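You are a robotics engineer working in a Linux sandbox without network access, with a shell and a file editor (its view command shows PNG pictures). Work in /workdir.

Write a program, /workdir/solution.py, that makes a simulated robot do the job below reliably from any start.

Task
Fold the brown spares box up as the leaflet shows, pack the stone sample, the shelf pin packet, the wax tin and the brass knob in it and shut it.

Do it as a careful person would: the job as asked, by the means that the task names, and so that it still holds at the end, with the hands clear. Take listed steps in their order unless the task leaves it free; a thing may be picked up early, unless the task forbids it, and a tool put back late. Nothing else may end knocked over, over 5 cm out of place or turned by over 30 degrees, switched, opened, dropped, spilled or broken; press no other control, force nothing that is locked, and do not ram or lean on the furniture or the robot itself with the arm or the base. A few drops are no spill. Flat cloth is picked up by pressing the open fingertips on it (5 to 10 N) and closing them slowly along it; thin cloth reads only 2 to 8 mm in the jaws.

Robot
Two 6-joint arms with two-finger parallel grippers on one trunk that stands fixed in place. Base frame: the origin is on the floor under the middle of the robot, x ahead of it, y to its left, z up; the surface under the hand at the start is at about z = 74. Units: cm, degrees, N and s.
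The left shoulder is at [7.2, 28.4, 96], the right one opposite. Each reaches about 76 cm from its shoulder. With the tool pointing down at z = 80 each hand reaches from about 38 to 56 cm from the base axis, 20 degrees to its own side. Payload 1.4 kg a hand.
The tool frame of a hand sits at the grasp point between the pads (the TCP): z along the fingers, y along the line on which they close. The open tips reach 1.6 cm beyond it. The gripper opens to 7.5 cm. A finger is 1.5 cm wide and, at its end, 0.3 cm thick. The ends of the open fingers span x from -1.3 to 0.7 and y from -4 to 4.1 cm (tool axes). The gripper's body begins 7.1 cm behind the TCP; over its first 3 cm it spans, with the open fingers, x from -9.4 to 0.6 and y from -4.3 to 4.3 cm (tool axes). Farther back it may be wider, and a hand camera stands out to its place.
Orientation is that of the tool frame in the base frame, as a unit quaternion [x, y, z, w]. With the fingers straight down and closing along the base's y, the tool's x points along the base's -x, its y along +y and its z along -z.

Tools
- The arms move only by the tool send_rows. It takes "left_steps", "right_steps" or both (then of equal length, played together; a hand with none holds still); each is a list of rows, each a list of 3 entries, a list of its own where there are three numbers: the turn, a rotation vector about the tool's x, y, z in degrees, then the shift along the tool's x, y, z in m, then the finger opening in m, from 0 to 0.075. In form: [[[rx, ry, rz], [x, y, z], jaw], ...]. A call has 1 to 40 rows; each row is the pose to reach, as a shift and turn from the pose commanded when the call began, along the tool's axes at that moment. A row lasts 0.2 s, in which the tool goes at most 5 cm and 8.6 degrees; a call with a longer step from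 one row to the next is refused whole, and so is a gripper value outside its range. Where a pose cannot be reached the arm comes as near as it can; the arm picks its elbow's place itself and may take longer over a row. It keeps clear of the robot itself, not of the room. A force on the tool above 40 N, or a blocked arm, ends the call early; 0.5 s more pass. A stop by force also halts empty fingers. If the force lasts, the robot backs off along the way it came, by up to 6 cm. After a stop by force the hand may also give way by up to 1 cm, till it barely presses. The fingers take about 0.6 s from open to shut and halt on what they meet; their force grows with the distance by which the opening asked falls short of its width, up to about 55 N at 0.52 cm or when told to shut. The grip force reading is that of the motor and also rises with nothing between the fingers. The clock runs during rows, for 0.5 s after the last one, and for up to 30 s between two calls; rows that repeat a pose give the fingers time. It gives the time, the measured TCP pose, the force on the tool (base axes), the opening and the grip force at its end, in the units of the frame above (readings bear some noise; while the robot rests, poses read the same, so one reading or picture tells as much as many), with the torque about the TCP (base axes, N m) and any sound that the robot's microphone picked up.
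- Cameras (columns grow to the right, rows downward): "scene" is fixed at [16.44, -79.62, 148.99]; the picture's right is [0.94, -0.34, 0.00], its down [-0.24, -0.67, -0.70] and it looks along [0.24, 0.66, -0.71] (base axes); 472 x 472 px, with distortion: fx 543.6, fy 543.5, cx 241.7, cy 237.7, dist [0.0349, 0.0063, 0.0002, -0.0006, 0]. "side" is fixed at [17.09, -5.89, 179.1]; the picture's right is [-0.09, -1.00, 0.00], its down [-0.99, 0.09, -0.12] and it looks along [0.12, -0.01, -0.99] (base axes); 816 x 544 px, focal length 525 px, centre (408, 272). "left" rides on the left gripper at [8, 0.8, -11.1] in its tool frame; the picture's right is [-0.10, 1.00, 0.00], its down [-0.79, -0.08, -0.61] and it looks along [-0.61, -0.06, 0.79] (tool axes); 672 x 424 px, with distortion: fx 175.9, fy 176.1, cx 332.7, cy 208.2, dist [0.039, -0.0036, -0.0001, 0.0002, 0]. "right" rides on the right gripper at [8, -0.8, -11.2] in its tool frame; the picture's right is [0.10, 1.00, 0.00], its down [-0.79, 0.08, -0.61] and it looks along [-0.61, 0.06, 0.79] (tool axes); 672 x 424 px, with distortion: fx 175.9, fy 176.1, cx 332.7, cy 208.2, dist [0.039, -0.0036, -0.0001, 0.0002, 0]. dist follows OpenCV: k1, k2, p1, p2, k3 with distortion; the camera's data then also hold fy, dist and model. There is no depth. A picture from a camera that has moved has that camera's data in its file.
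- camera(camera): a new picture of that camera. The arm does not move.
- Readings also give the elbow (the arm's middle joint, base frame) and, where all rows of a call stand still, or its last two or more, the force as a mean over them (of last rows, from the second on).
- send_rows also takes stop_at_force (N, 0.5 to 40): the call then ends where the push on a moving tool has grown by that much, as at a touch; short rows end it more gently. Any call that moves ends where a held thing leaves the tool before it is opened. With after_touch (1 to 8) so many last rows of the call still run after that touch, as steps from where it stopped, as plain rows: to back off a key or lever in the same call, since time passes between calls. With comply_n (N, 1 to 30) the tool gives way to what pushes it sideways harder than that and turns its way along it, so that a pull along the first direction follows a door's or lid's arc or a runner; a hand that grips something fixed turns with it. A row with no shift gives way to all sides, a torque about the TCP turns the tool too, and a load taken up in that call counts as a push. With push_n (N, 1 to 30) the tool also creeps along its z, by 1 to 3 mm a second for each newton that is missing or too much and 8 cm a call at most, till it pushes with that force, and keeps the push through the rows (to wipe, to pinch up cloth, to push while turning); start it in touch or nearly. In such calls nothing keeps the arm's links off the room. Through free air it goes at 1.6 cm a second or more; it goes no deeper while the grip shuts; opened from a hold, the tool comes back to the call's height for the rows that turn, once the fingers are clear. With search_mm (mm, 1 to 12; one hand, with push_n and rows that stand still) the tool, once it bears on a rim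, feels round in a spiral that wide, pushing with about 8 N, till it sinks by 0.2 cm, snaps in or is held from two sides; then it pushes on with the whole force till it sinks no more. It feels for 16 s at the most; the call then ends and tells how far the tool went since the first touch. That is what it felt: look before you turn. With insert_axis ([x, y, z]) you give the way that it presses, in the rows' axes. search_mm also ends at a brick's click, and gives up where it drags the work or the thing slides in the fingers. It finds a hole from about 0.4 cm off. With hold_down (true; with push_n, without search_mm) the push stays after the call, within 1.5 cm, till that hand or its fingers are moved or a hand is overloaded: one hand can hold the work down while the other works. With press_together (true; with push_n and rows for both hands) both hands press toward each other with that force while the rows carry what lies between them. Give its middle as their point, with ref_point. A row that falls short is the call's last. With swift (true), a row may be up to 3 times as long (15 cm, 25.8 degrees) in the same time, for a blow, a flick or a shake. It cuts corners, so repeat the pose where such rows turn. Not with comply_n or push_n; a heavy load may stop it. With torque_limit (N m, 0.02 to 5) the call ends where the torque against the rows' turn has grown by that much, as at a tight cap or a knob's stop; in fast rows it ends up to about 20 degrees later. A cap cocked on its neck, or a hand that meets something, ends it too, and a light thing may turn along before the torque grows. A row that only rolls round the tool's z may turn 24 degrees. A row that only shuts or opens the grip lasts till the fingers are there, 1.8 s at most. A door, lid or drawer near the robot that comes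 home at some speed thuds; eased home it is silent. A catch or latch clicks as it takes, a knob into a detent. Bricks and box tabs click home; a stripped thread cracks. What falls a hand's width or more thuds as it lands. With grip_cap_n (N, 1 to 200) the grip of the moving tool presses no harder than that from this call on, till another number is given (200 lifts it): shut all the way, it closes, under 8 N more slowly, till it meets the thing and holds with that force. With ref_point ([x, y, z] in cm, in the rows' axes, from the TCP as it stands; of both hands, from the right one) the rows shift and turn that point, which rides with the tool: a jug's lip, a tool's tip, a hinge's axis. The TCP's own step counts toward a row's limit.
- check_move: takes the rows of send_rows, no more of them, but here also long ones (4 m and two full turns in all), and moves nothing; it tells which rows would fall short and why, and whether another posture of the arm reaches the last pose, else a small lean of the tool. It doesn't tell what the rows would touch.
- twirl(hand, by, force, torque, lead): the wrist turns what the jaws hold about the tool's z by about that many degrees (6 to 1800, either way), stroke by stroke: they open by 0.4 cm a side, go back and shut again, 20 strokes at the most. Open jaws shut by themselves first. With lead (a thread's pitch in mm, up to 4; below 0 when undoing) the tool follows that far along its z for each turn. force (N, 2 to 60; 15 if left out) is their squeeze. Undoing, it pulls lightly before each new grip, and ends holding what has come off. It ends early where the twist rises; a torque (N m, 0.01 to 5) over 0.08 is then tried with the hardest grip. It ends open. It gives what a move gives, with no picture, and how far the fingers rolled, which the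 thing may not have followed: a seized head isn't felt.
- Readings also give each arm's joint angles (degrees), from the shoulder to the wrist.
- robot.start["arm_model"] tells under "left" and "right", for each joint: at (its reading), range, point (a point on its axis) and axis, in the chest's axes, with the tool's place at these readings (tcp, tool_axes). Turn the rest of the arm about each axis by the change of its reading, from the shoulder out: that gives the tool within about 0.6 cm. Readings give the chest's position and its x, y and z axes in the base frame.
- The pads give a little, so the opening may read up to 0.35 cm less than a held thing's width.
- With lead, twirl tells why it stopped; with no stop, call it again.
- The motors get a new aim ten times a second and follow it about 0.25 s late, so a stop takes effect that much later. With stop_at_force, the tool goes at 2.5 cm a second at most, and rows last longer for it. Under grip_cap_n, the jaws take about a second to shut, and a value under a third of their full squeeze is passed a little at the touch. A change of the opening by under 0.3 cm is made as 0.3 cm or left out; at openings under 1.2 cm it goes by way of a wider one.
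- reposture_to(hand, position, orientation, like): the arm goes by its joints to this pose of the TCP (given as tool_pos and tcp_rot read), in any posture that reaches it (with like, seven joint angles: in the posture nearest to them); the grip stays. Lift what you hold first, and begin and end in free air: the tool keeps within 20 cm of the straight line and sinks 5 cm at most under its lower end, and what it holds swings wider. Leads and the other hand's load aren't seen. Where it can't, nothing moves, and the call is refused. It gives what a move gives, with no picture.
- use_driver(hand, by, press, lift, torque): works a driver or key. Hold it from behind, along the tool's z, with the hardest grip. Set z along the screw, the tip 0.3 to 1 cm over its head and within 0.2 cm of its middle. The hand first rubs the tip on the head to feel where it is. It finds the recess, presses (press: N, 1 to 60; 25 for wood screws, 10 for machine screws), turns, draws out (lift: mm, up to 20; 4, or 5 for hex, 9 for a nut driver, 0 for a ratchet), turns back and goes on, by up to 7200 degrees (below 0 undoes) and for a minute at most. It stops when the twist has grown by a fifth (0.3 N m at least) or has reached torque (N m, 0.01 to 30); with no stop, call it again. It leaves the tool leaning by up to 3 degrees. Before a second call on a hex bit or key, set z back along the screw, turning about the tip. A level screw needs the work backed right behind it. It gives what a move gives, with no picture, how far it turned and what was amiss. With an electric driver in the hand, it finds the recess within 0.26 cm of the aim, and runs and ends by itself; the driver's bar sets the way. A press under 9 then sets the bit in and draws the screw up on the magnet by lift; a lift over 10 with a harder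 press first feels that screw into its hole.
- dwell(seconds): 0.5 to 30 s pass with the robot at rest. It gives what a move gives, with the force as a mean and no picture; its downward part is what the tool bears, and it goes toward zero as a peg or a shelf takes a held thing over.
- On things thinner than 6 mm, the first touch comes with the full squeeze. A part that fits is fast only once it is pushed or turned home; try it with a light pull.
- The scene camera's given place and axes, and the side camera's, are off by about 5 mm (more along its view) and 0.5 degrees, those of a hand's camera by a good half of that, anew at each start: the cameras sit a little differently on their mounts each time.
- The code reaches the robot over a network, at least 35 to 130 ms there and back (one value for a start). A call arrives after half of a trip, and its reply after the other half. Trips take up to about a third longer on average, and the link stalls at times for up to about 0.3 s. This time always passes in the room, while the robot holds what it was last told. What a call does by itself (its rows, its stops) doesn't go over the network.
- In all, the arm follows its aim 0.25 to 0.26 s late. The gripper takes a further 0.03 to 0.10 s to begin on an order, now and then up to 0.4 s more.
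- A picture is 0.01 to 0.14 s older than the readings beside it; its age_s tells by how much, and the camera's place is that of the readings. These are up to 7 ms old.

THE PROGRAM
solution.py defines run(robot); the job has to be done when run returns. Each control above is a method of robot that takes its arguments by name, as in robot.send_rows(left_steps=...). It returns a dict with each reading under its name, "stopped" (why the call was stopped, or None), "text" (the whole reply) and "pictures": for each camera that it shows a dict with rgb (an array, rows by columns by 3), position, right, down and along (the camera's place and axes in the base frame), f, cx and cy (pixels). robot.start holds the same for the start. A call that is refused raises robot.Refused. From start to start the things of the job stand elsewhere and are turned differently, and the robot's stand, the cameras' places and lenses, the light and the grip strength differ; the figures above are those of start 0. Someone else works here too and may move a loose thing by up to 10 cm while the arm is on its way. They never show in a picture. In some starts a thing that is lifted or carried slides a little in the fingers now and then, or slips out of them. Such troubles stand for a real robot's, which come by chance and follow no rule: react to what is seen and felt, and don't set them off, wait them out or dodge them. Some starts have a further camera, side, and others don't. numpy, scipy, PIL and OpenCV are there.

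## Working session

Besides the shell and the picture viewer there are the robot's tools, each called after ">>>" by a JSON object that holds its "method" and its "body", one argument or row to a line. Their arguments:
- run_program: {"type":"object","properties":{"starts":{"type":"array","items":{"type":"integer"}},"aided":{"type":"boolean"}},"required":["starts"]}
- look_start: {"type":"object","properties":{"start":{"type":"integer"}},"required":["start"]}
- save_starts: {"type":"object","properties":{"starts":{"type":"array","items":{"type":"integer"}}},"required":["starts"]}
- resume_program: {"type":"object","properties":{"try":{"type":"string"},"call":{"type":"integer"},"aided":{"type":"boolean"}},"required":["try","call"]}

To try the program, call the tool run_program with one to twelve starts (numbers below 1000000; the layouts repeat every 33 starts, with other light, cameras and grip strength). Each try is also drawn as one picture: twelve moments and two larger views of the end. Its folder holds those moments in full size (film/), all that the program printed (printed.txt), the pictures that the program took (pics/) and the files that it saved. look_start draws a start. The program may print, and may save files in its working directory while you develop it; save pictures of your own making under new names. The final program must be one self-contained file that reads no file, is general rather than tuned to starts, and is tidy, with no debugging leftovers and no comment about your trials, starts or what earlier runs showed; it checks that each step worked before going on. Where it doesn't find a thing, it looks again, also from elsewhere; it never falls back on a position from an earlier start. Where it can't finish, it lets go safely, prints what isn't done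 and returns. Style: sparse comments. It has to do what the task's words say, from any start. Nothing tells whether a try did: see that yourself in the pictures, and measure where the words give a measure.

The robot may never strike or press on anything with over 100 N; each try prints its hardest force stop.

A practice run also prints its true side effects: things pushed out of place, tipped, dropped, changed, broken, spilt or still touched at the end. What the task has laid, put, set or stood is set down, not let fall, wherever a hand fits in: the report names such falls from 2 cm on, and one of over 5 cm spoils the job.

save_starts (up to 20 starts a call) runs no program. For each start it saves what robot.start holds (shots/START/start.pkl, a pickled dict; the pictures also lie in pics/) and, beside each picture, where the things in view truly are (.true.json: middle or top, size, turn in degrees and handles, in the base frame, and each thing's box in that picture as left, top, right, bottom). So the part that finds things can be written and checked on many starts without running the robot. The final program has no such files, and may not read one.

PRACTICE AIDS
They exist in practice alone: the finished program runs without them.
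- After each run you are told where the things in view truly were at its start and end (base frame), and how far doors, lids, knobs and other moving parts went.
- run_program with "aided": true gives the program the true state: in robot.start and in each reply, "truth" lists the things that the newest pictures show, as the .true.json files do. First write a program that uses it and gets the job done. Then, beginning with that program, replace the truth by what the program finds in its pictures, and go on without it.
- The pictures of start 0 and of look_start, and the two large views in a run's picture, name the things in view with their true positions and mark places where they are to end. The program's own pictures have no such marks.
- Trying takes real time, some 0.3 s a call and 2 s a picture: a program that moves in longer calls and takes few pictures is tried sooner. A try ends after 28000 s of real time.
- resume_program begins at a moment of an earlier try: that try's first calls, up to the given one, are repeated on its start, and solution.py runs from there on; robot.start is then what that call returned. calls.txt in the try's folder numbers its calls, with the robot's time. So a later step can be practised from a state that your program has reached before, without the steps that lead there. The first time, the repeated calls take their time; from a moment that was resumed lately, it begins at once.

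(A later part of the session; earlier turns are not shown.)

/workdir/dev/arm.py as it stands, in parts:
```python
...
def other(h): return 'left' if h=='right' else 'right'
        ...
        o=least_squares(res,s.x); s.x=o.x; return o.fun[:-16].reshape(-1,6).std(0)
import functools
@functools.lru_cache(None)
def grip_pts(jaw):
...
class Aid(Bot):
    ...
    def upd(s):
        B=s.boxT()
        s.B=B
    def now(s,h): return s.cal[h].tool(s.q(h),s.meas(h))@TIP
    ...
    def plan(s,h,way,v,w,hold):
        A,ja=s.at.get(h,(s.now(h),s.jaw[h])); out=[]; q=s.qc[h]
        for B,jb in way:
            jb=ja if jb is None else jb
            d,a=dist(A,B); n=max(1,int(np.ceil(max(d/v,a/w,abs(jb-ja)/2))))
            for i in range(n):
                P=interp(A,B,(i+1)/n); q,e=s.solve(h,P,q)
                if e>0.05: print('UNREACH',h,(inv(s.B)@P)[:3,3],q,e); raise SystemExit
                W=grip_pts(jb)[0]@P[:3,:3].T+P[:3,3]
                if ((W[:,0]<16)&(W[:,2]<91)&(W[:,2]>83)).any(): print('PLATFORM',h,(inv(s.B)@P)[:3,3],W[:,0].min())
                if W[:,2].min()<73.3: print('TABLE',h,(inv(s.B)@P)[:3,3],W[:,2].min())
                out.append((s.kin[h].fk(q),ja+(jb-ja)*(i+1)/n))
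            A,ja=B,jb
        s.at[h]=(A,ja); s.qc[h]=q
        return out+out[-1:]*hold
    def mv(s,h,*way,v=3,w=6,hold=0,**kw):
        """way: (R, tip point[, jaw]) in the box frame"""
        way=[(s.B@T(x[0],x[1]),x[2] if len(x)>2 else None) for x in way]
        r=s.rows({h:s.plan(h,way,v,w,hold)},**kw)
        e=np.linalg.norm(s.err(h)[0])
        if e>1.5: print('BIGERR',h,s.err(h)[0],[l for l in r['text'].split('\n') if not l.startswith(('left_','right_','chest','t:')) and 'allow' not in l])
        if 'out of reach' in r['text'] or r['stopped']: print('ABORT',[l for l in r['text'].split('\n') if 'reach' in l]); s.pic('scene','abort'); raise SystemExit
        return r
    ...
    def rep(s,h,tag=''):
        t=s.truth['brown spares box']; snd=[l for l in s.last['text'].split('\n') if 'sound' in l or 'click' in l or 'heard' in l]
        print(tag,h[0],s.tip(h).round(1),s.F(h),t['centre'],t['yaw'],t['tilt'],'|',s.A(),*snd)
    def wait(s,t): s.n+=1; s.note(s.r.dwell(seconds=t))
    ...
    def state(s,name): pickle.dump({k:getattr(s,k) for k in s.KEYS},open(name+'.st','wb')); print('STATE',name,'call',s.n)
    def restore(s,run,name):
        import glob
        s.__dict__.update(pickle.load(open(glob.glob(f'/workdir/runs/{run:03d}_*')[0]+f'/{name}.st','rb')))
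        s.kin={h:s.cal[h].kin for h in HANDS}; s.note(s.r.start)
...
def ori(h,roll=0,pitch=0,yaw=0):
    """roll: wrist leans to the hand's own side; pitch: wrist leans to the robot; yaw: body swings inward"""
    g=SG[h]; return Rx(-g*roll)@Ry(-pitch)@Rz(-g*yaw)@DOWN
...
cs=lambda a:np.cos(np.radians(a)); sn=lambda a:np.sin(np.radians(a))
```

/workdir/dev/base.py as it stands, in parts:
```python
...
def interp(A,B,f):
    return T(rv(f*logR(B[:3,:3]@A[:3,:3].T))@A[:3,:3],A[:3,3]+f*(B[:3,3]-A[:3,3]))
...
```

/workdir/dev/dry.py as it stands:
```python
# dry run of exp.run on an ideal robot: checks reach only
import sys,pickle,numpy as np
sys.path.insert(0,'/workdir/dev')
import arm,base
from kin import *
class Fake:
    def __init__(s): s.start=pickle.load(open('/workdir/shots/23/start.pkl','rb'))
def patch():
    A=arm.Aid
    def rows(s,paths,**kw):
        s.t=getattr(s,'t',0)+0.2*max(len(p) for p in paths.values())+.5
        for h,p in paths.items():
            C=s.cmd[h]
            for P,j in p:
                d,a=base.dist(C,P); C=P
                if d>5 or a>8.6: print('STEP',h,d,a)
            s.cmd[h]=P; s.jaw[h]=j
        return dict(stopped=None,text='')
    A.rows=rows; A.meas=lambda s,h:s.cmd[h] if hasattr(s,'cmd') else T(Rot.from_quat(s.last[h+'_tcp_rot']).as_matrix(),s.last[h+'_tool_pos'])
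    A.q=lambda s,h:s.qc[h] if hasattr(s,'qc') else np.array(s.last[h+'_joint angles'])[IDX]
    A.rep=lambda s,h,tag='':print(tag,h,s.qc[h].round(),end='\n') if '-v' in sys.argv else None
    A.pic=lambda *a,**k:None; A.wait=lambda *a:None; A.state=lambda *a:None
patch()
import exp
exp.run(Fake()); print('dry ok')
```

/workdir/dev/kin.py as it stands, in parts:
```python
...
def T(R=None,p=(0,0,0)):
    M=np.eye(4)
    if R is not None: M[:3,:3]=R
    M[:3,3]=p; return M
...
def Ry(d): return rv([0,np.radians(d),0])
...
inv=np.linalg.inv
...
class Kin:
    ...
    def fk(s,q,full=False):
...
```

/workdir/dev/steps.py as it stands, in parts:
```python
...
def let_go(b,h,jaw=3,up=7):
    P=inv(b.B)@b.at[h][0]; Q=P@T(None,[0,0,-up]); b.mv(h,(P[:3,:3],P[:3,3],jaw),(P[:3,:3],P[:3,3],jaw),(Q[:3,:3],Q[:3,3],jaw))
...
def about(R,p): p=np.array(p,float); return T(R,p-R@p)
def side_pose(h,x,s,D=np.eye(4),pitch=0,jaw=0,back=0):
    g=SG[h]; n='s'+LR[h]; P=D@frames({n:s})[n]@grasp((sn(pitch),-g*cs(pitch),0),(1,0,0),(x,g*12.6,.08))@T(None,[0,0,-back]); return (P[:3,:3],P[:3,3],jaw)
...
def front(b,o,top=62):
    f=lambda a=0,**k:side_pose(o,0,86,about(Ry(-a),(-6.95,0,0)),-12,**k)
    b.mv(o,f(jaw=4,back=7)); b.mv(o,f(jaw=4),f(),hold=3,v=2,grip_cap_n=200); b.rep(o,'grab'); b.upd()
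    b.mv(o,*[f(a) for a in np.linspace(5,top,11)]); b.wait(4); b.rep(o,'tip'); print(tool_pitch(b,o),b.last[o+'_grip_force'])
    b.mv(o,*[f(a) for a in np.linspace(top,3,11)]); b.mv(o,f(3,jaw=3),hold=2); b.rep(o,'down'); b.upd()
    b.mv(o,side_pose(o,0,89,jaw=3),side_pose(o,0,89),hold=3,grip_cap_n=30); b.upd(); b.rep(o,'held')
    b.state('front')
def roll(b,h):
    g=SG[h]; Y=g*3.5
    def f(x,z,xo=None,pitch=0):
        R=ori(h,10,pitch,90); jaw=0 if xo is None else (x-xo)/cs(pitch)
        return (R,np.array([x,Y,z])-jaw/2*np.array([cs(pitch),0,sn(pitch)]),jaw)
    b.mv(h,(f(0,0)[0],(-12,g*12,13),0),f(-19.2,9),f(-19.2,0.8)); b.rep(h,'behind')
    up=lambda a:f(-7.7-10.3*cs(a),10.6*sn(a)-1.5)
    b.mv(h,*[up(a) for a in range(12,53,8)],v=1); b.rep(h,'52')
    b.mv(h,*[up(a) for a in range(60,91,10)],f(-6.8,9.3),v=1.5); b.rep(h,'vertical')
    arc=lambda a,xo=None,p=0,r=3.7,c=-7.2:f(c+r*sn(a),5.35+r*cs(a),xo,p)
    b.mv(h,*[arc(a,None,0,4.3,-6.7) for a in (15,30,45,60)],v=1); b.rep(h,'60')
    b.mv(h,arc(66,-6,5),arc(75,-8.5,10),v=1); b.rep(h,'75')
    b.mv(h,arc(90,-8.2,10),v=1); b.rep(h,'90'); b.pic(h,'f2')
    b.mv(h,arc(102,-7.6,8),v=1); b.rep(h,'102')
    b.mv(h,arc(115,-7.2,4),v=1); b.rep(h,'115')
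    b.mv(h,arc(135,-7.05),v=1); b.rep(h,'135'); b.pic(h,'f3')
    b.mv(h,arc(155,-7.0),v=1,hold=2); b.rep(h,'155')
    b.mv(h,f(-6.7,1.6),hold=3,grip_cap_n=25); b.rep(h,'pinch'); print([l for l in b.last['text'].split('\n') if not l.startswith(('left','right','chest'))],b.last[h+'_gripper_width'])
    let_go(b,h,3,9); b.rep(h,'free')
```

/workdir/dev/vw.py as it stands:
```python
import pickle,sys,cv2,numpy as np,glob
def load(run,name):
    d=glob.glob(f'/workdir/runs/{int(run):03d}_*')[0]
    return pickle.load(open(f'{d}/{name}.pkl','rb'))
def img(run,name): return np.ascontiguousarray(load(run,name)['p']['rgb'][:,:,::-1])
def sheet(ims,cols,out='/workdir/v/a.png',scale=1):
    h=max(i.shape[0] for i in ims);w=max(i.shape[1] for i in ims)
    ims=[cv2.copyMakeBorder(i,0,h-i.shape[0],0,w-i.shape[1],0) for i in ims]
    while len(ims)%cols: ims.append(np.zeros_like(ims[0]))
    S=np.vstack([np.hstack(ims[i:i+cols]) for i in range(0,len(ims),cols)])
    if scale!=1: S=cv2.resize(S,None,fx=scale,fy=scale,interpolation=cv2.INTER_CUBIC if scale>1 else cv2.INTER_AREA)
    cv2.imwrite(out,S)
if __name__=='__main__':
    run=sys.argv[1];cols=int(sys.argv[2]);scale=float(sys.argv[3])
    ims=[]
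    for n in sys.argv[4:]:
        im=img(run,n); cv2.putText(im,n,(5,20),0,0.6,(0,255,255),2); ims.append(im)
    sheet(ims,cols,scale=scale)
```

View /workdir/v/a.png

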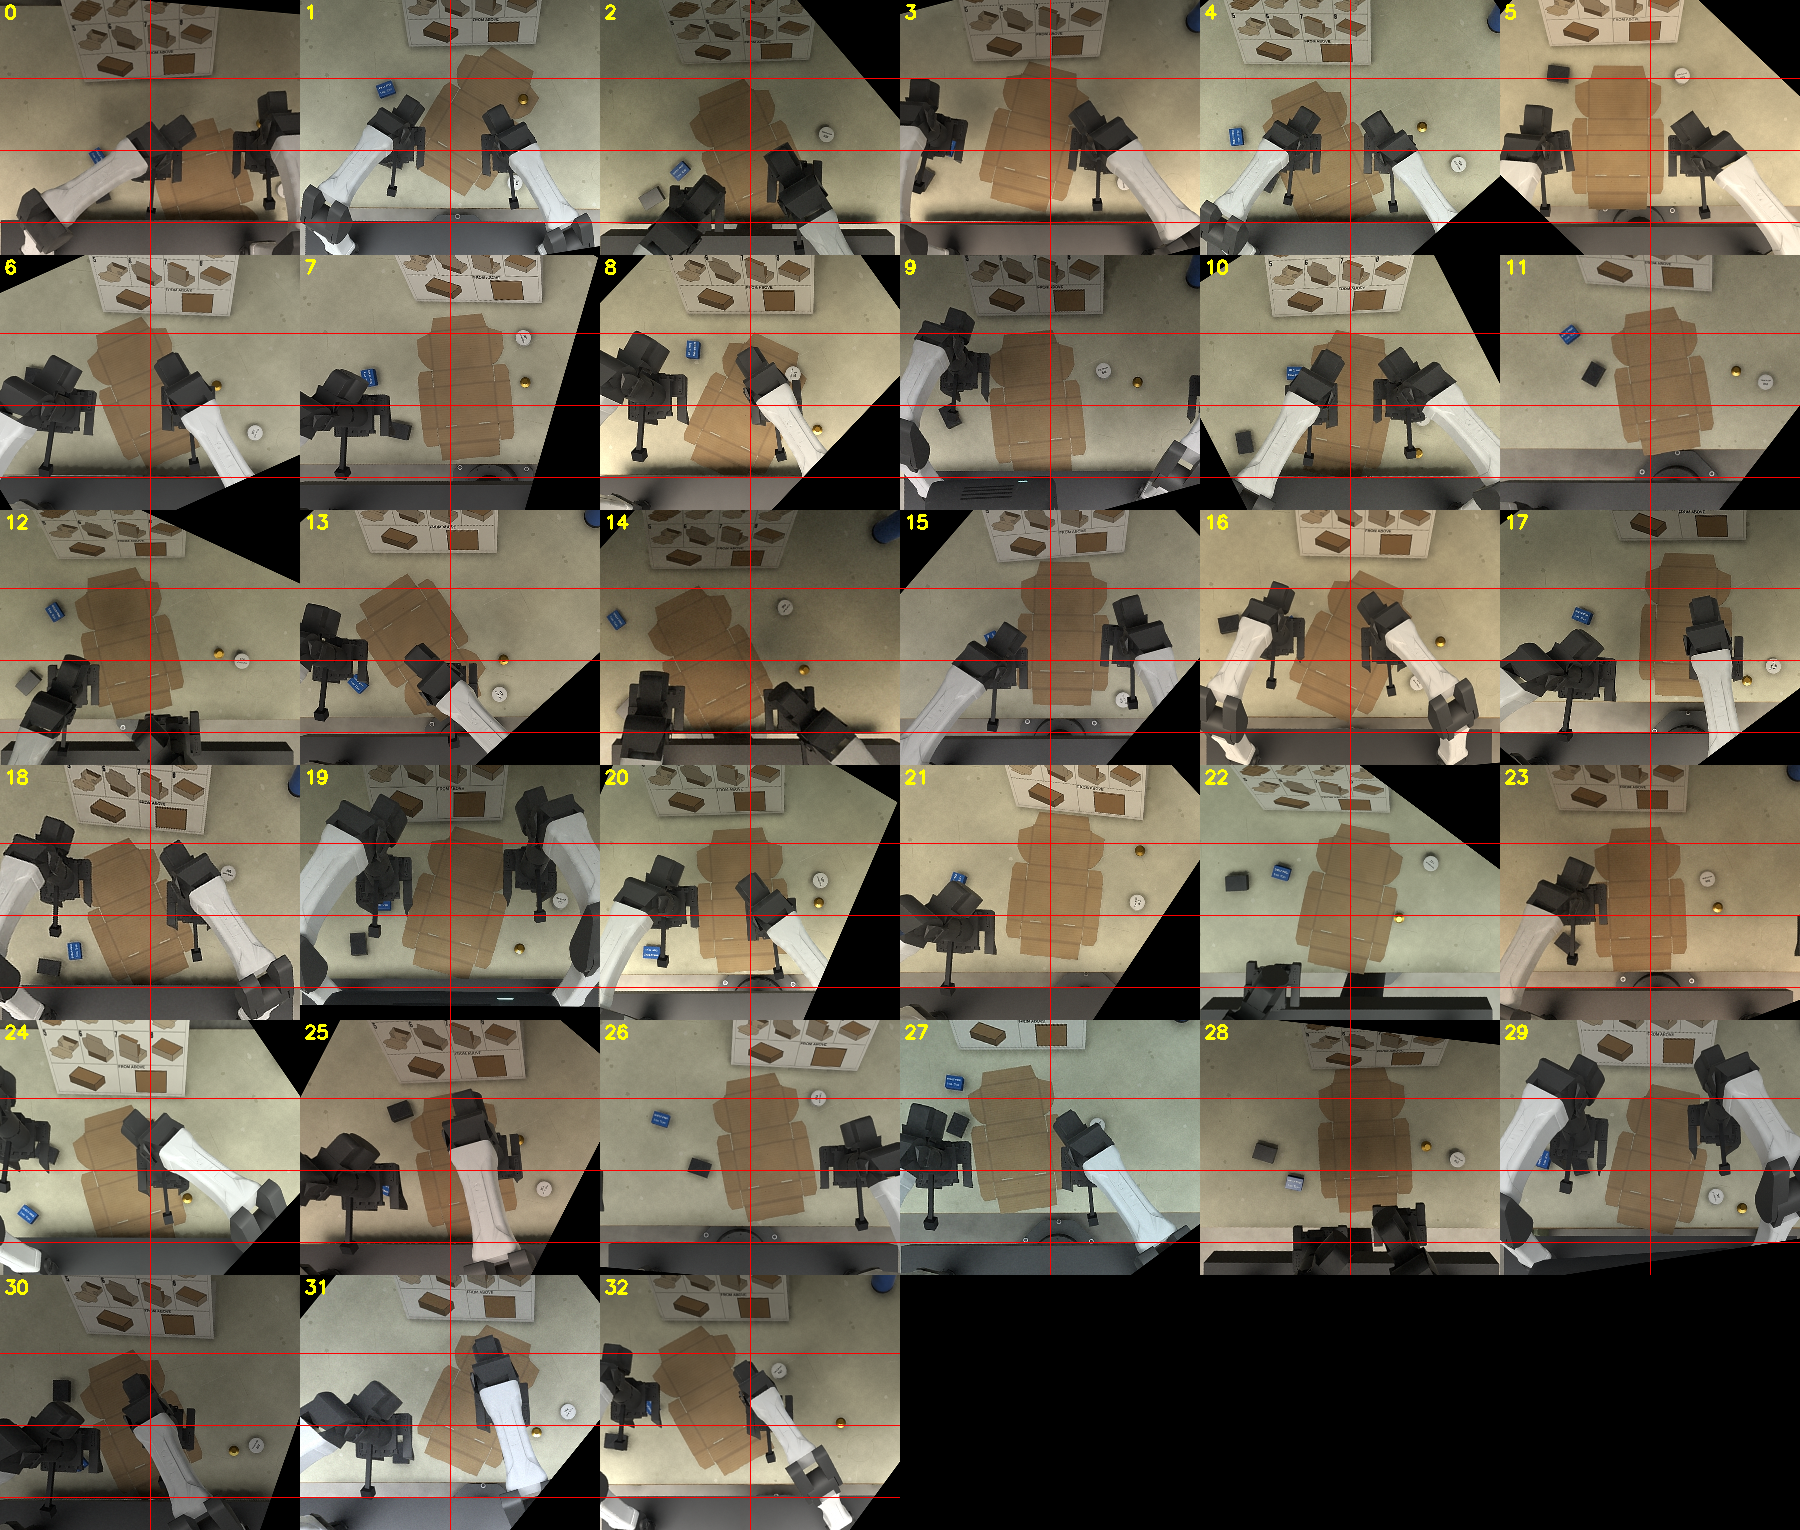

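```bash
cd /workdir
python3 - <<'EOF'
s=open('dev/steps.py').read()
s=s.replace("about(Ry(-a),(-6.95,0,0)),-12,**k)","T(None,[a/8,0,min(a/25,1)])@about(Ry(-a),(-6.95,0,0)),-12,**k)")
a=s.index("    b.mv(h,(f(0,0)[0]"); e=s.index("    arc=lambda a,xo=None,p=0")
s=s[:a]+"""    R=ori(h,10,0,90); near=lambda x,z:(R,(x+3.7,g*0.5,z),7.4)
    b.mv(h,(R,(-10,g*12,13),7.4),near(-18.3,9),near(-18.3,2.6)); b.rep(h,'behind')
    up=lambda a:near(-6.95-10.4*cs(a),10.6*sn(a)-1.7)
    b.mv(h,*[up(a) for a in range(24,91,8)],v=1.5); b.rep(h,'vertical')
    b.mv(h,*[near(-6.9+4.2*sn(a),5.35+4.0*cs(a)) for a in (0,15,30,45,60,75)],v=1); b.rep(h,'over'); b.wait(3)
    b.mv(h,near(-5,8.5),near(-9,9),near(-13,8.5),near(-13,12.5)); b.rep(h,'rest')
    b.state('creased')
    b.mv(h,f(-13,12.5),f(-13,7.6),f(-9,8.5),f(-6.8,9.2),v=2); b.rep(h,'again')
"""+s[e:]
open('dev/steps.py','w').write(s)
EOF
cat > dev/exp.py <<'EOF'
from steps import *
def run(robot):
    b=Aid(robot); b.restore(16,'ears'); b.upd()
    front(b,'right'); roll(b,'left')
    let_go(b,'right',4); b.rep('right','end')
    b.pic('side','e1'); b.pic('left','e2'); b.pic('right','e3'); b.pic('scene','e4')
    b.state('rolled')
EOF
python3 dev/dry.py -v
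```

```text
grab right [29. 54. 74. 57. 82. 27.]
tip right [ 44.  14. 137. -19. 119.  29.]
50.0 0.1
down right [30. 51. 78. 54. 84. 27.]
held right [33. 44. 89. 42. 90. 31.]
behind left [ 56.  28. 117.  30.  85. -34.]
vertical left [ 43.  34.  90.  52.  84. -47.]
over left [ 39.  44.  80.  53.  83. -51.]
rest left [ 49.  24.  98.  54.  85. -41.]
again left [ 43.  25. 103.  48.  84. -47.]
60 left [ 39.  33.  96.  48.  83. -50.]
75 left [ 46.  25. 114.  30.  91. -43.]
90 left [ 46.  26. 115.  28.  91. -44.]
102 left [ 45.  28. 113.  30.  90. -45.]
115 left [ 43.  31. 110.  33.  87. -46.]
135 left [ 42.  34. 107.  36.  84. -48.]
155 left [ 43.  34. 108.  34.  84. -47.]
pinch left [ 43.  34. 109.  33.  84. -47.]
['t: 0.0'] 7.49
free left [ 41.  22. 105.  50.  84. -48.]
end right [33. 38. 83. 55. 90. 31.]
dry ok
```

>>> {"method": "resume_program", "body": {
  "try": "016_start23",
  "call": 82,
  "aided": true
}}

```text
start 23: the program ran to its end; ended at 282 s after 10 calls; force stops 0; side effects: spares inner is still touched; spares right side is still touched; picture: runs/017_start23/film.png
truly, at the start (base frame, cm): brown spares box middle [39.1, 3.3, 74.1], turned -87.0 degrees; stone sample middle [30.2, 27.3, 74.9], turned 141.0 degrees; brown spares box inside top [39.2, 3.3, 74.2], turned -87.0 degrees; shelf pin packet middle [42.7, 30.9, 74.9], turned -20.0 degrees; wax tin middle [51.6, -18.9, 74.9], turned -76.0 degrees; brass knob middle [42.5, -22.5, 75.0], turned 91.0 degrees; brown spares box left side middle [38.5, 16.0, 74.1], turned to 0.0 degrees (shut 90.0, open 0.0); brown spares box left front ear middle [28.9, 15.5, 74.1], turned to -0.0 degrees (shut 90.0, open 0.0); brown spares box left back ear middle [48.0,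 16.4, 74.1], turned to 0.0 degrees (shut 90.0, open 0.0); brown spares box front wall middle [29.5, 2.9, 74.1], turned to -0.0 degrees (shut 90.0, open 0.0); brown spares box wall top middle [26.7, 2.7, 74.1], turned to -0.0 degrees (shut 90.0, open 0.0); brown spares box back wall middle [48.7, 3.7, 74.1], turned to -0.0 degrees (shut 90.0, open 0.0); brown spares box inner wall middle [23.9, 2.6, 74.1], turned to -0.0 degrees (shut 90.0, open 0.0); brown spares box left lid wing middle [57.7, 15.9, 74.1], turned to 0.0 degrees (shut 90.0, open 0.0); brown spares box lid middle [57.9, 4.1, 74.1], turned to 0.0 degrees (shut 90.0, open 0.0); brown spares box right side middle [39.7, -9.4, 74.1], turned to 0.0 degrees (shut 90.0, open 0.0)
truly, at the end (base frame, cm): brown spares box middle [40.3, 2.8, 74.2], turned -89.0 degrees; stone sample middle [30.2, 27.3, 74.9], turned 141.0 degrees; brown spares box inside top [40.4, 2.9, 74.3], turned -89.0 degrees; shelf pin packet middle [42.7, 30.9, 74.9], turned -20.0 degrees; wax tin middle [51.6, -18.9, 74.9], turned -76.0 degrees; brass knob middle [42.5, -22.5, 75.0], turned 91.0 degrees; brown spares box right side middle [40.4, -7.3, 76.8], turned to 88.3 degrees (shut 90.0, open 0.0); brown spares box inner wall middle [27.0, 2.7, 79.3], turned to 7.2 degrees (shut 90.0, open 0.0); brown spares box wall top middle [28.8, 2.7, 77.2], turned to 7.6 degrees (shut 90.0, open 0.0); brown spares box front wall middle [31.1, 2.7, 75.6], turned to 34.7 degrees (shut 90.0, open 0.0); brown spares box right front ear middle [33.3, -4.5, 76.8], turned to 84.4 degrees (shut 90.0, open 0.0); brown spares box right back ear middle [47.4, -4.5, 76.9], turned to 82.7 degrees (shut 90.0, open 0.0); brown spares box left front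 ear middle [32.8, 10.7, 77.3], turned to 77.2 degrees (shut 90.0, open 0.0); brown spares box back wall middle [49.8, 3.0, 74.2], turned to -0.8 degrees (shut 90.0, open 0.0); brown spares box left side middle [40.1, 13.6, 76.7], turned to 75.7 degrees (shut 90.0, open 0.0); brown spares box left back ear middle [47.2, 11.0, 77.4], turned to 82.7 degrees (shut 90.0, open 0.0)
truly, parts that move: brown spares box left side turns from 90 (shut) to 0 (open) degrees: 0 at the start, 0 to 85 on the way, 75.7 at the end; brown spares box left front ear turns from 90 (shut) to 0 (open) degrees: -0 at the start, -0 to 135.2 on the way, 77.2 at the end; brown spares box left back ear turns from 90 (shut) to 0 (open) degrees: 0 at the start, 0 to 143 on the way, 82.7 at the end; brown spares box front wall turns from 90 (shut) to 0 (open) degrees: -0 at the start, -0 to 45.6 on the way, 34.7 at the end; brown spares box wall top turns from 90 (shut) to 0 (open) degrees: -0 at the start, -0 to 8.3 on the way, 7.6 at the end; brown spares box back wall turns from 90 (shut) to 0 (open) degrees: -0 at the start, -2.1 to 3.2 on the way, -0.8 at the end; brown spares box inner wall turns from 90 (shut) to 0 (open) degrees: -0 at the start, -0 to 7.9 on the way, 7.2 at the end; brown spares box left lid wing turns from 90 (shut) to 0 (open) degrees: 0 at the start, 0 to 0.1 on the way, 0.1 at the end
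grab r [  0.1 -10.4   2.8] [3. 1. 5.] [38.7, 2.7, 74.1] -88.0 0 | LS:76 LFE:78 LBE:83 RS:86 RFE:79 RBE:83
tip r [  1.5 -10.2   8.2] [-0.  1.  1.] [41.5, 2.8, 80.1] -87.0 50 | LS:76 LFE:77 LBE:83 FW:44 WT:4 BW:-2 IW:3 RS:87 RFE:84 RBE:83
48.9 55.8
down r [  0.4 -10.4   3.1] [-4. -3.  0.] [39.7, 3.0, 74.1] -88.0 0 | LS:76 LFE:77 LBE:83 FW:20 WT:1 IW:1 RS:78 RFE:79 RBE:83
held r [ -0.2 -10.1   2.5] [ 4.  2. -1.] [39.7, 2.8, 74.1] -88.0 0 | LS:76 LFE:77 LBE:83 FW:15 WT:1 IW:1 RS:89 RFE:78 RBE:83
STATE front call 89
behind l [-15.    0.8   2.7] [-1. -0.  0.] [39.7, 2.8, 74.1] -88.0 0 | LS:76 LFE:77 LBE:83 FW:15 WT:1 IW:1 RS:89 RFE:78 RBE:83
BIGERR left [-6.63  0.13 -2.21] ['left hand out of reach, approached as far as the arm can: row 6 (row 6: the arm would meet the other arm; short by 0.5 cm and 0.0 degrees)']
ABORT ['left hand out of reach, approached as far as the arm can: row 6 (row 6: the arm would meet the other arm; short by 0.5 cm and 0.0 degrees)']
```

```bash
cd /workdir; python3 - <<'EOF'
s=open('dev/arm.py').read()
s=s.replace("""                out.append((s.kin[h].fk(q),ja""","""                o=other(h); Po,jo=s.at.get(o,(s.now(o),s.jaw[o]))
                gap=cKDTree(grip_pts(jo)[0]@Po[:3,:3].T+Po[:3,3]).query(W)[0].min()
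                if gap<2.5: print('NEAR',h,(inv(s.B)@P)[:3,3],round(gap,1))
                out.append((s.kin[h].fk(q),ja""")
s=s.replace("import functools","import functools\nfrom scipy.spatial import cKDTree")
open('dev/arm.py','w').write(s)
EOF
python3 dev/dry.py | head -20
python3 - <<'EOF'
s=open('dev/steps.py').read()
s=s.replace("side_pose(o,0,86,T(None","side_pose(o,0,78,T(None").replace("side_pose(o,0,89,jaw=3),side_pose(o,0,89)","side_pose(o,0,78,jaw=3),side_pose(o,0,78)")
s=s.replace("R=ori(h,10,0,90); near=lambda x,z:(R,(x+3.7,g*0.5,z),7.4)","R=ori(h,14,0,90); near=lambda x,z:(R,(x+3.7,g*2.5,z),7.4)")
s=s.replace("near(-18.3,2.6)","near(-18.3,1.8)").replace("range(24,91,8)],v=1.5); b.rep(h,'vertical')","range(18,91,8)],v=1.5); b.rep(h,'vertical'); b.mv(other(h),side_pose(other(h),0,89)); b.rep(h,'89')")
s=s.replace("R=ori(h,10,pitch,90)","R=ori(h,14,pitch,90)").replace("Y=g*3.5","Y=g*4")
open('dev/steps.py','w').write(s)
EOF
echo; python3 dev/dry.py | head -20
```

```text
50.0 0.1
NEAR left [-14.6   0.5   9. ] 1.0
NEAR left [-14.6    0.5    6.87] 0.8
NEAR left [-14.6    0.5    4.73] 1.5
NEAR left [-14.6   0.5   2.6] 2.3
NEAR left [-13.68   0.5    2.61] 1.7
NEAR left [-12.75   0.5    2.61] 1.5
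NEAR left [-12.07   0.5    3.92] 1.7
NEAR left [-11.22   0.5    5.11] 1.1
NEAR left [-10.21   0.5    6.18] 1.2
NEAR left [-9.07  0.5   7.09] 1.1
NEAR left [-7.81  0.5   7.83] 1.4
NEAR left [-6.46  0.5   8.38] 0.8
NEAR left [-5.06  0.5   8.74] 1.1
NEAR left [-3.61  0.5   8.89] 0.9
NEAR left [-3.2   0.5   9.35] 0.8
NEAR left [-2.66  0.5   9.28] 0.4
NEAR left [-2.11  0.5   9.21] 0.5
NEAR left [-1.61  0.5   9.01] 0.8
NEAR left [-1.1   0.5   8.81] 0.4

49.7 0.1
NEAR left [0.65 2.5  6.87] 2.2
NEAR left [0.86 2.5  6.39] 1.8
['t: 0.0'] 7.49
dry ok
```

```bash
cd /workdir; python3 - <<'EOF'
s=open('dev/steps.py').read()
s=s.replace("near=lambda x,z:(R,(x+3.7,g*2.5,z),7.4)","near=lambda x,z:(R,(x+3.7,g*np.interp(x,[-12,-5],[2.5,4]),z),7.4)")
open('dev/steps.py','w').write(s)
EOF
python3 dev/dry.py | head
```

```text
49.7 0.1
['t: 0.0'] 7.49
dry ok
```

>>> {"method": "resume_program", "body": {
  "try": "016_start23",
  "call": 82,
  "aided": true
}}

```text
start 23: the program ran to its end; ended at 310 s after 30 calls; force stops 0; side effects: spares inner is still touched; picture: runs/018_start23/film.png
truly, at the start (base frame, cm): brown spares box middle [39.1, 3.3, 74.1], turned -87.0 degrees; stone sample middle [30.2, 27.3, 74.9], turned 141.0 degrees; brown spares box inside top [39.2, 3.3, 74.2], turned -87.0 degrees; shelf pin packet middle [42.7, 30.9, 74.9], turned -20.0 degrees; wax tin middle [51.6, -18.9, 74.9], turned -76.0 degrees; brass knob middle [42.5, -22.5, 75.0], turned 91.0 degrees; brown spares box left side middle [38.5, 16.0, 74.1], turned to 0.0 degrees (shut 90.0, open 0.0); brown spares box left front ear middle [28.9, 15.5, 74.1], turned to -0.0 degrees (shut 90.0, open 0.0); brown spares box left back ear middle [48.0, 16.4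, 74.1], turned to 0.0 degrees (shut 90.0, open 0.0); brown spares box front wall middle [29.5, 2.9, 74.1], turned to -0.0 degrees (shut 90.0, open 0.0); brown spares box wall top middle [26.7, 2.7, 74.1], turned to -0.0 degrees (shut 90.0, open 0.0); brown spares box back wall middle [48.7, 3.7, 74.1], turned to -0.0 degrees (shut 90.0, open 0.0); brown spares box inner wall middle [23.9, 2.6, 74.1], turned to -0.0 degrees (shut 90.0, open 0.0); brown spares box left lid wing middle [57.7, 15.9, 74.1], turned to 0.0 degrees (shut 90.0, open 0.0); brown spares box lid middle [57.9, 4.1, 74.1], turned to 0.0 degrees (shut 90.0, open 0.0); brown spares box right side middle [39.7, -9.4, 74.1], turned to 0.0 degrees (shut 90.0, open 0.0)
truly, at the end (base frame, cm): brown spares box middle [40.1, 2.7, 74.1], turned -91.0 degrees; stone sample middle [30.2, 27.3, 74.9], turned 141.0 degrees; brown spares box inside top [40.2, 2.7, 74.2], turned -91.0 degrees; shelf pin packet middle [42.7, 30.9, 74.9], turned -20.0 degrees; wax tin middle [51.6, -18.9, 74.9], turned -76.0 degrees; brass knob middle [42.5, -22.5, 75.0], turned 91.0 degrees; brown spares box inner wall middle [30.7, 2.8, 81.7], turned to 1.1 degrees (shut 90.0, open 0.0); brown spares box right side middle [40.0, -7.9, 76.7], turned to 78.1 degrees (shut 90.0, open 0.0); brown spares box left front ear middle [32.8, 11.1, 77.5], turned to 78.3 degrees (shut 90.0, open 0.0); brown spares box wall top middle [30.7, 2.8, 78.9], turned to 27.0 degrees (shut 90.0, open 0.0); brown spares box right front ear middle [32.9, -5.0, 77.2], turned to 82.2 degrees (shut 90.0, open 0.0); brown spares box right back ear middle [47.1, -5.3, 77.2], turned to 82.7 degrees (shut 90.0, open 0.0); brown spares box front wall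 middle [31.9, 2.8, 76.4], turned to 61.9 degrees (shut 90.0, open 0.0); brown spares box left side middle [40.2, 13.7, 76.5], turned to 69.8 degrees (shut 90.0, open 0.0); brown spares box left back ear middle [47.2, 11.1, 77.5], turned to 82.9 degrees (shut 90.0, open 0.0); brown spares box back wall middle [49.7, 2.7, 74.1], turned to 0.0 degrees (shut 90.0, open 0.0)
truly, parts that move: brown spares box left side turns from 90 (shut) to 0 (open) degrees: 0 at the start, 0 to 76.3 on the way, 69.8 at the end; brown spares box left front ear turns from 90 (shut) to 0 (open) degrees: -0 at the start, -0 to 104 on the way, 78.3 at the end; brown spares box left back ear turns from 90 (shut) to 0 (open) degrees: 0 at the start, 0 to 83 on the way, 82.9 at the end; brown spares box front wall turns from 90 (shut) to 0 (open) degrees: -0 at the start, -0 to 90.6 on the way, 61.9 at the end; brown spares box wall top turns from 90 (shut) to 0 (open) degrees: -0 at the start, -0 to 47.7 on the way, 27 at the end; brown spares box back wall turns from 90 (shut) to 0 (open) degrees: -0 at the start, -2.1 to 0.1 on the way, 0 at the end; brown spares box inner wall turns from 90 (shut) to 0 (open) degrees: -0 at the start, -0 to 13.2 on the way, 1.1 at the end; brown spares box left lid wing turns from 90 (shut) to 0 (open) degrees: 0 at the start, 0 to 0 on the way, 0 at the end
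FW:55 WT:3 BW:-2 IW:2 RS:77 RFE:79 RBE:83
48.5 55.8
down r [  0.4 -10.6   3.1] [-4. -2.  0.] [39.3, 2.8, 74.1] -89.0 0 | LS:75 LFE:77 LBE:83 FW:27 WT:1 IW:1 RS:78 RFE:78 RBE:83
held r [ -0.2 -10.5   2.5] [ 1. -0. -1.] [39.3, 2.6, 74.1] -89.0 0 | LS:75 LFE:77 LBE:83 FW:27 WT:1 IW:1 RS:78 RFE:78 RBE:83
STATE front call 89
behind l [-15.    2.9   2. ] [-1. -0.  1.] [39.3, 2.6, 74.1] -89.0 0 | LS:75 LFE:77 LBE:83 FW:20 WT:1 IW:1 RS:78 RFE:78 RBE:83
vertical l [-3.5  3.4  8.9] [-5.  2. -1.] [39.6, 2.7, 74.1] -90.0 0 | LS:72 LFE:86 LBE:83 FW:81 WT:6 IW:5 RS:78 RFE:87 RBE:83
89 l [-3.6  3.6  8.9] [-4.  2. -0.] [40.1, 3.2, 74.3] -90.0 2 | LS:72 LFE:86 LBE:83 FW:80 WT:6 BW:-2 IW:5 RS:87 RFE:89 RBE:83
over l [-0.6  4.2  6.6] [-5.  2.  4.] [40.0, 2.9, 74.3] -90.0 1 | LS:73 LFE:104 LBE:83 FW:90 WT:40 BW:-2 IW:13 RS:88 RFE:90 RBE:83
rest l [-9.   2.1 12.3] [ 0. -0. -2.] [39.9, 2.7, 74.3] -90.0 1 | LS:73 LFE:78 LBE:83 FW:50 WT:21 BW:-1 IW:1 RS:88 RFE:86 RBE:83
STATE creased call 95
again l [-6.8  4.   9.3] [-1. -0.  0.] [39.9, 2.7, 74.2] -90.0 1 | LS:72 LFE:82 LBE:83 FW:69 WT:23 BW:-1 IW:2 RS:88 RFE:88 RBE:83
BIGERR left [-1.72  0.06  0.82] []
60 l [-4.8  4.1  8.3] [-4.  1. 16.] [39.9, 2.7, 74.2] -90.0 1 | LS:72 LFE:84 LBE:83 FW:74 WT:48 BW:-2 IW:4 RS:88 RFE:88 RBE:83
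75 l [-6.8  4.4  5.6] [ 2. -1. -1.] [39.9, 2.7, 74.2] -90.0 1 | LS:71 LFE:78 LBE:83 FW:57 WT:28 BW:-2 IW:2 RS:88 RFE:87 RBE:83
90 l [-6.3  4.2  5. ] [-1. -0.  2.] [39.9, 2.7, 74.2] -90.0 1 | LS:71 LFE:78 LBE:83 FW:61 WT:27 BW:-2 IW:2 RS:88 RFE:88 RBE:83
102 l [-5.8  4.2  4.3] [-4.  1.  1.] [39.9, 2.7, 74.2] -90.0 1 | LS:70 LFE:83 LBE:83 FW:72 WT:26 BW:-2 IW:1 RS:88 RFE:88 RBE:83
115 l [-5.5  4.   3.8] [-4.  2.  0.] [40.0, 2.7, 74.2] -90.0 1 | LS:70 LFE:85 LBE:83 FW:78 WT:26 BW:-2 IW:1 RS:88 RFE:89 RBE:83
135 l [-6.   4.1  3. ] [-5.  1.  5.] [40.0, 2.7, 74.2] -90.0 1 | LS:70 LFE:86 LBE:83 FW:79 WT:28 BW:-2 IW:2 RS:88 RFE:89 RBE:83
BIGERR left [-1.58  0.19  0.45] []
155 l [-8.   4.2  2.4] [-5. -3. 14.] [40.0, 2.7, 74.2] -90.0 1 | LS:70 LFE:78 LBE:83 FW:59 WT:42 BW:-2 IW:4 RS:88 RFE:87 RBE:83
pinch l [-8.1  4.2  2.3] [-3.  2. 25.] [40.0, 2.7, 74.3] -90.0 1 | LS:70 LFE:78 LBE:83 FW:60 WT:41 BW:-2 IW:3 RS:88 RFE:87 RBE:83
['t: 306.1'] 1.49
free l [-6.6  5.8 10.1] [ 0. -1. -1.] [40.0, 2.7, 74.2] -90.0 1 | LS:70 LFE:80 LBE:83 FW:65 WT:27 BW:-2 IW:1 RS:88 RFE:88 RBE:83
end r [  0.3 -10.1   9.2] [ 0.  0. -1.] [40.1, 2.7, 74.1] -90.0 0 | LS:70 LFE:78 LBE:83 FW:62 WT:27 IW:1 RS:78 RFE:82 RBE:83
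STATE rolled call 112
```

```bash
cd /workdir; ls runs/018_start23/film; sed -n 88,112p runs/018_start23/calls.txt | cut -c1-150; python3 dev/vw.py 18 2 1.3 f2 f3
```

```text
00_254s.png
01_254s.png
02_270s.png
03_270s.png
04_287s.png
05_287s.png
06_302s.png
07_302s.png
08_310s.png
09_310s.png
10_310s.png
11_310s.png
88 271.8 s send_rows
89 274.9 s send_rows
90 280.1 s send_rows
91 282.9 s send_rows
92 283.9 s send_rows
93 286.7 s send_rows
94 290.2 s dwell
95 292.4 s send_rows
96 296.0 s send_rows
97 298.7 s send_rows
98 300.3 s send_rows
99 301.1 s send_rows
100 301.1 s camera
101 301.9 s send_rows
102 302.7 s send_rows
103 303.4 s send_rows
104 303.5 s camera
105 304.7 s send_rows
106 306.1 s send_rows
107 308.0 s send_rows
108 310.0 s send_rows
109 310.1 s camera
110 310.1 s camera
111 310.2 s camera
112 310.2 s camera
```

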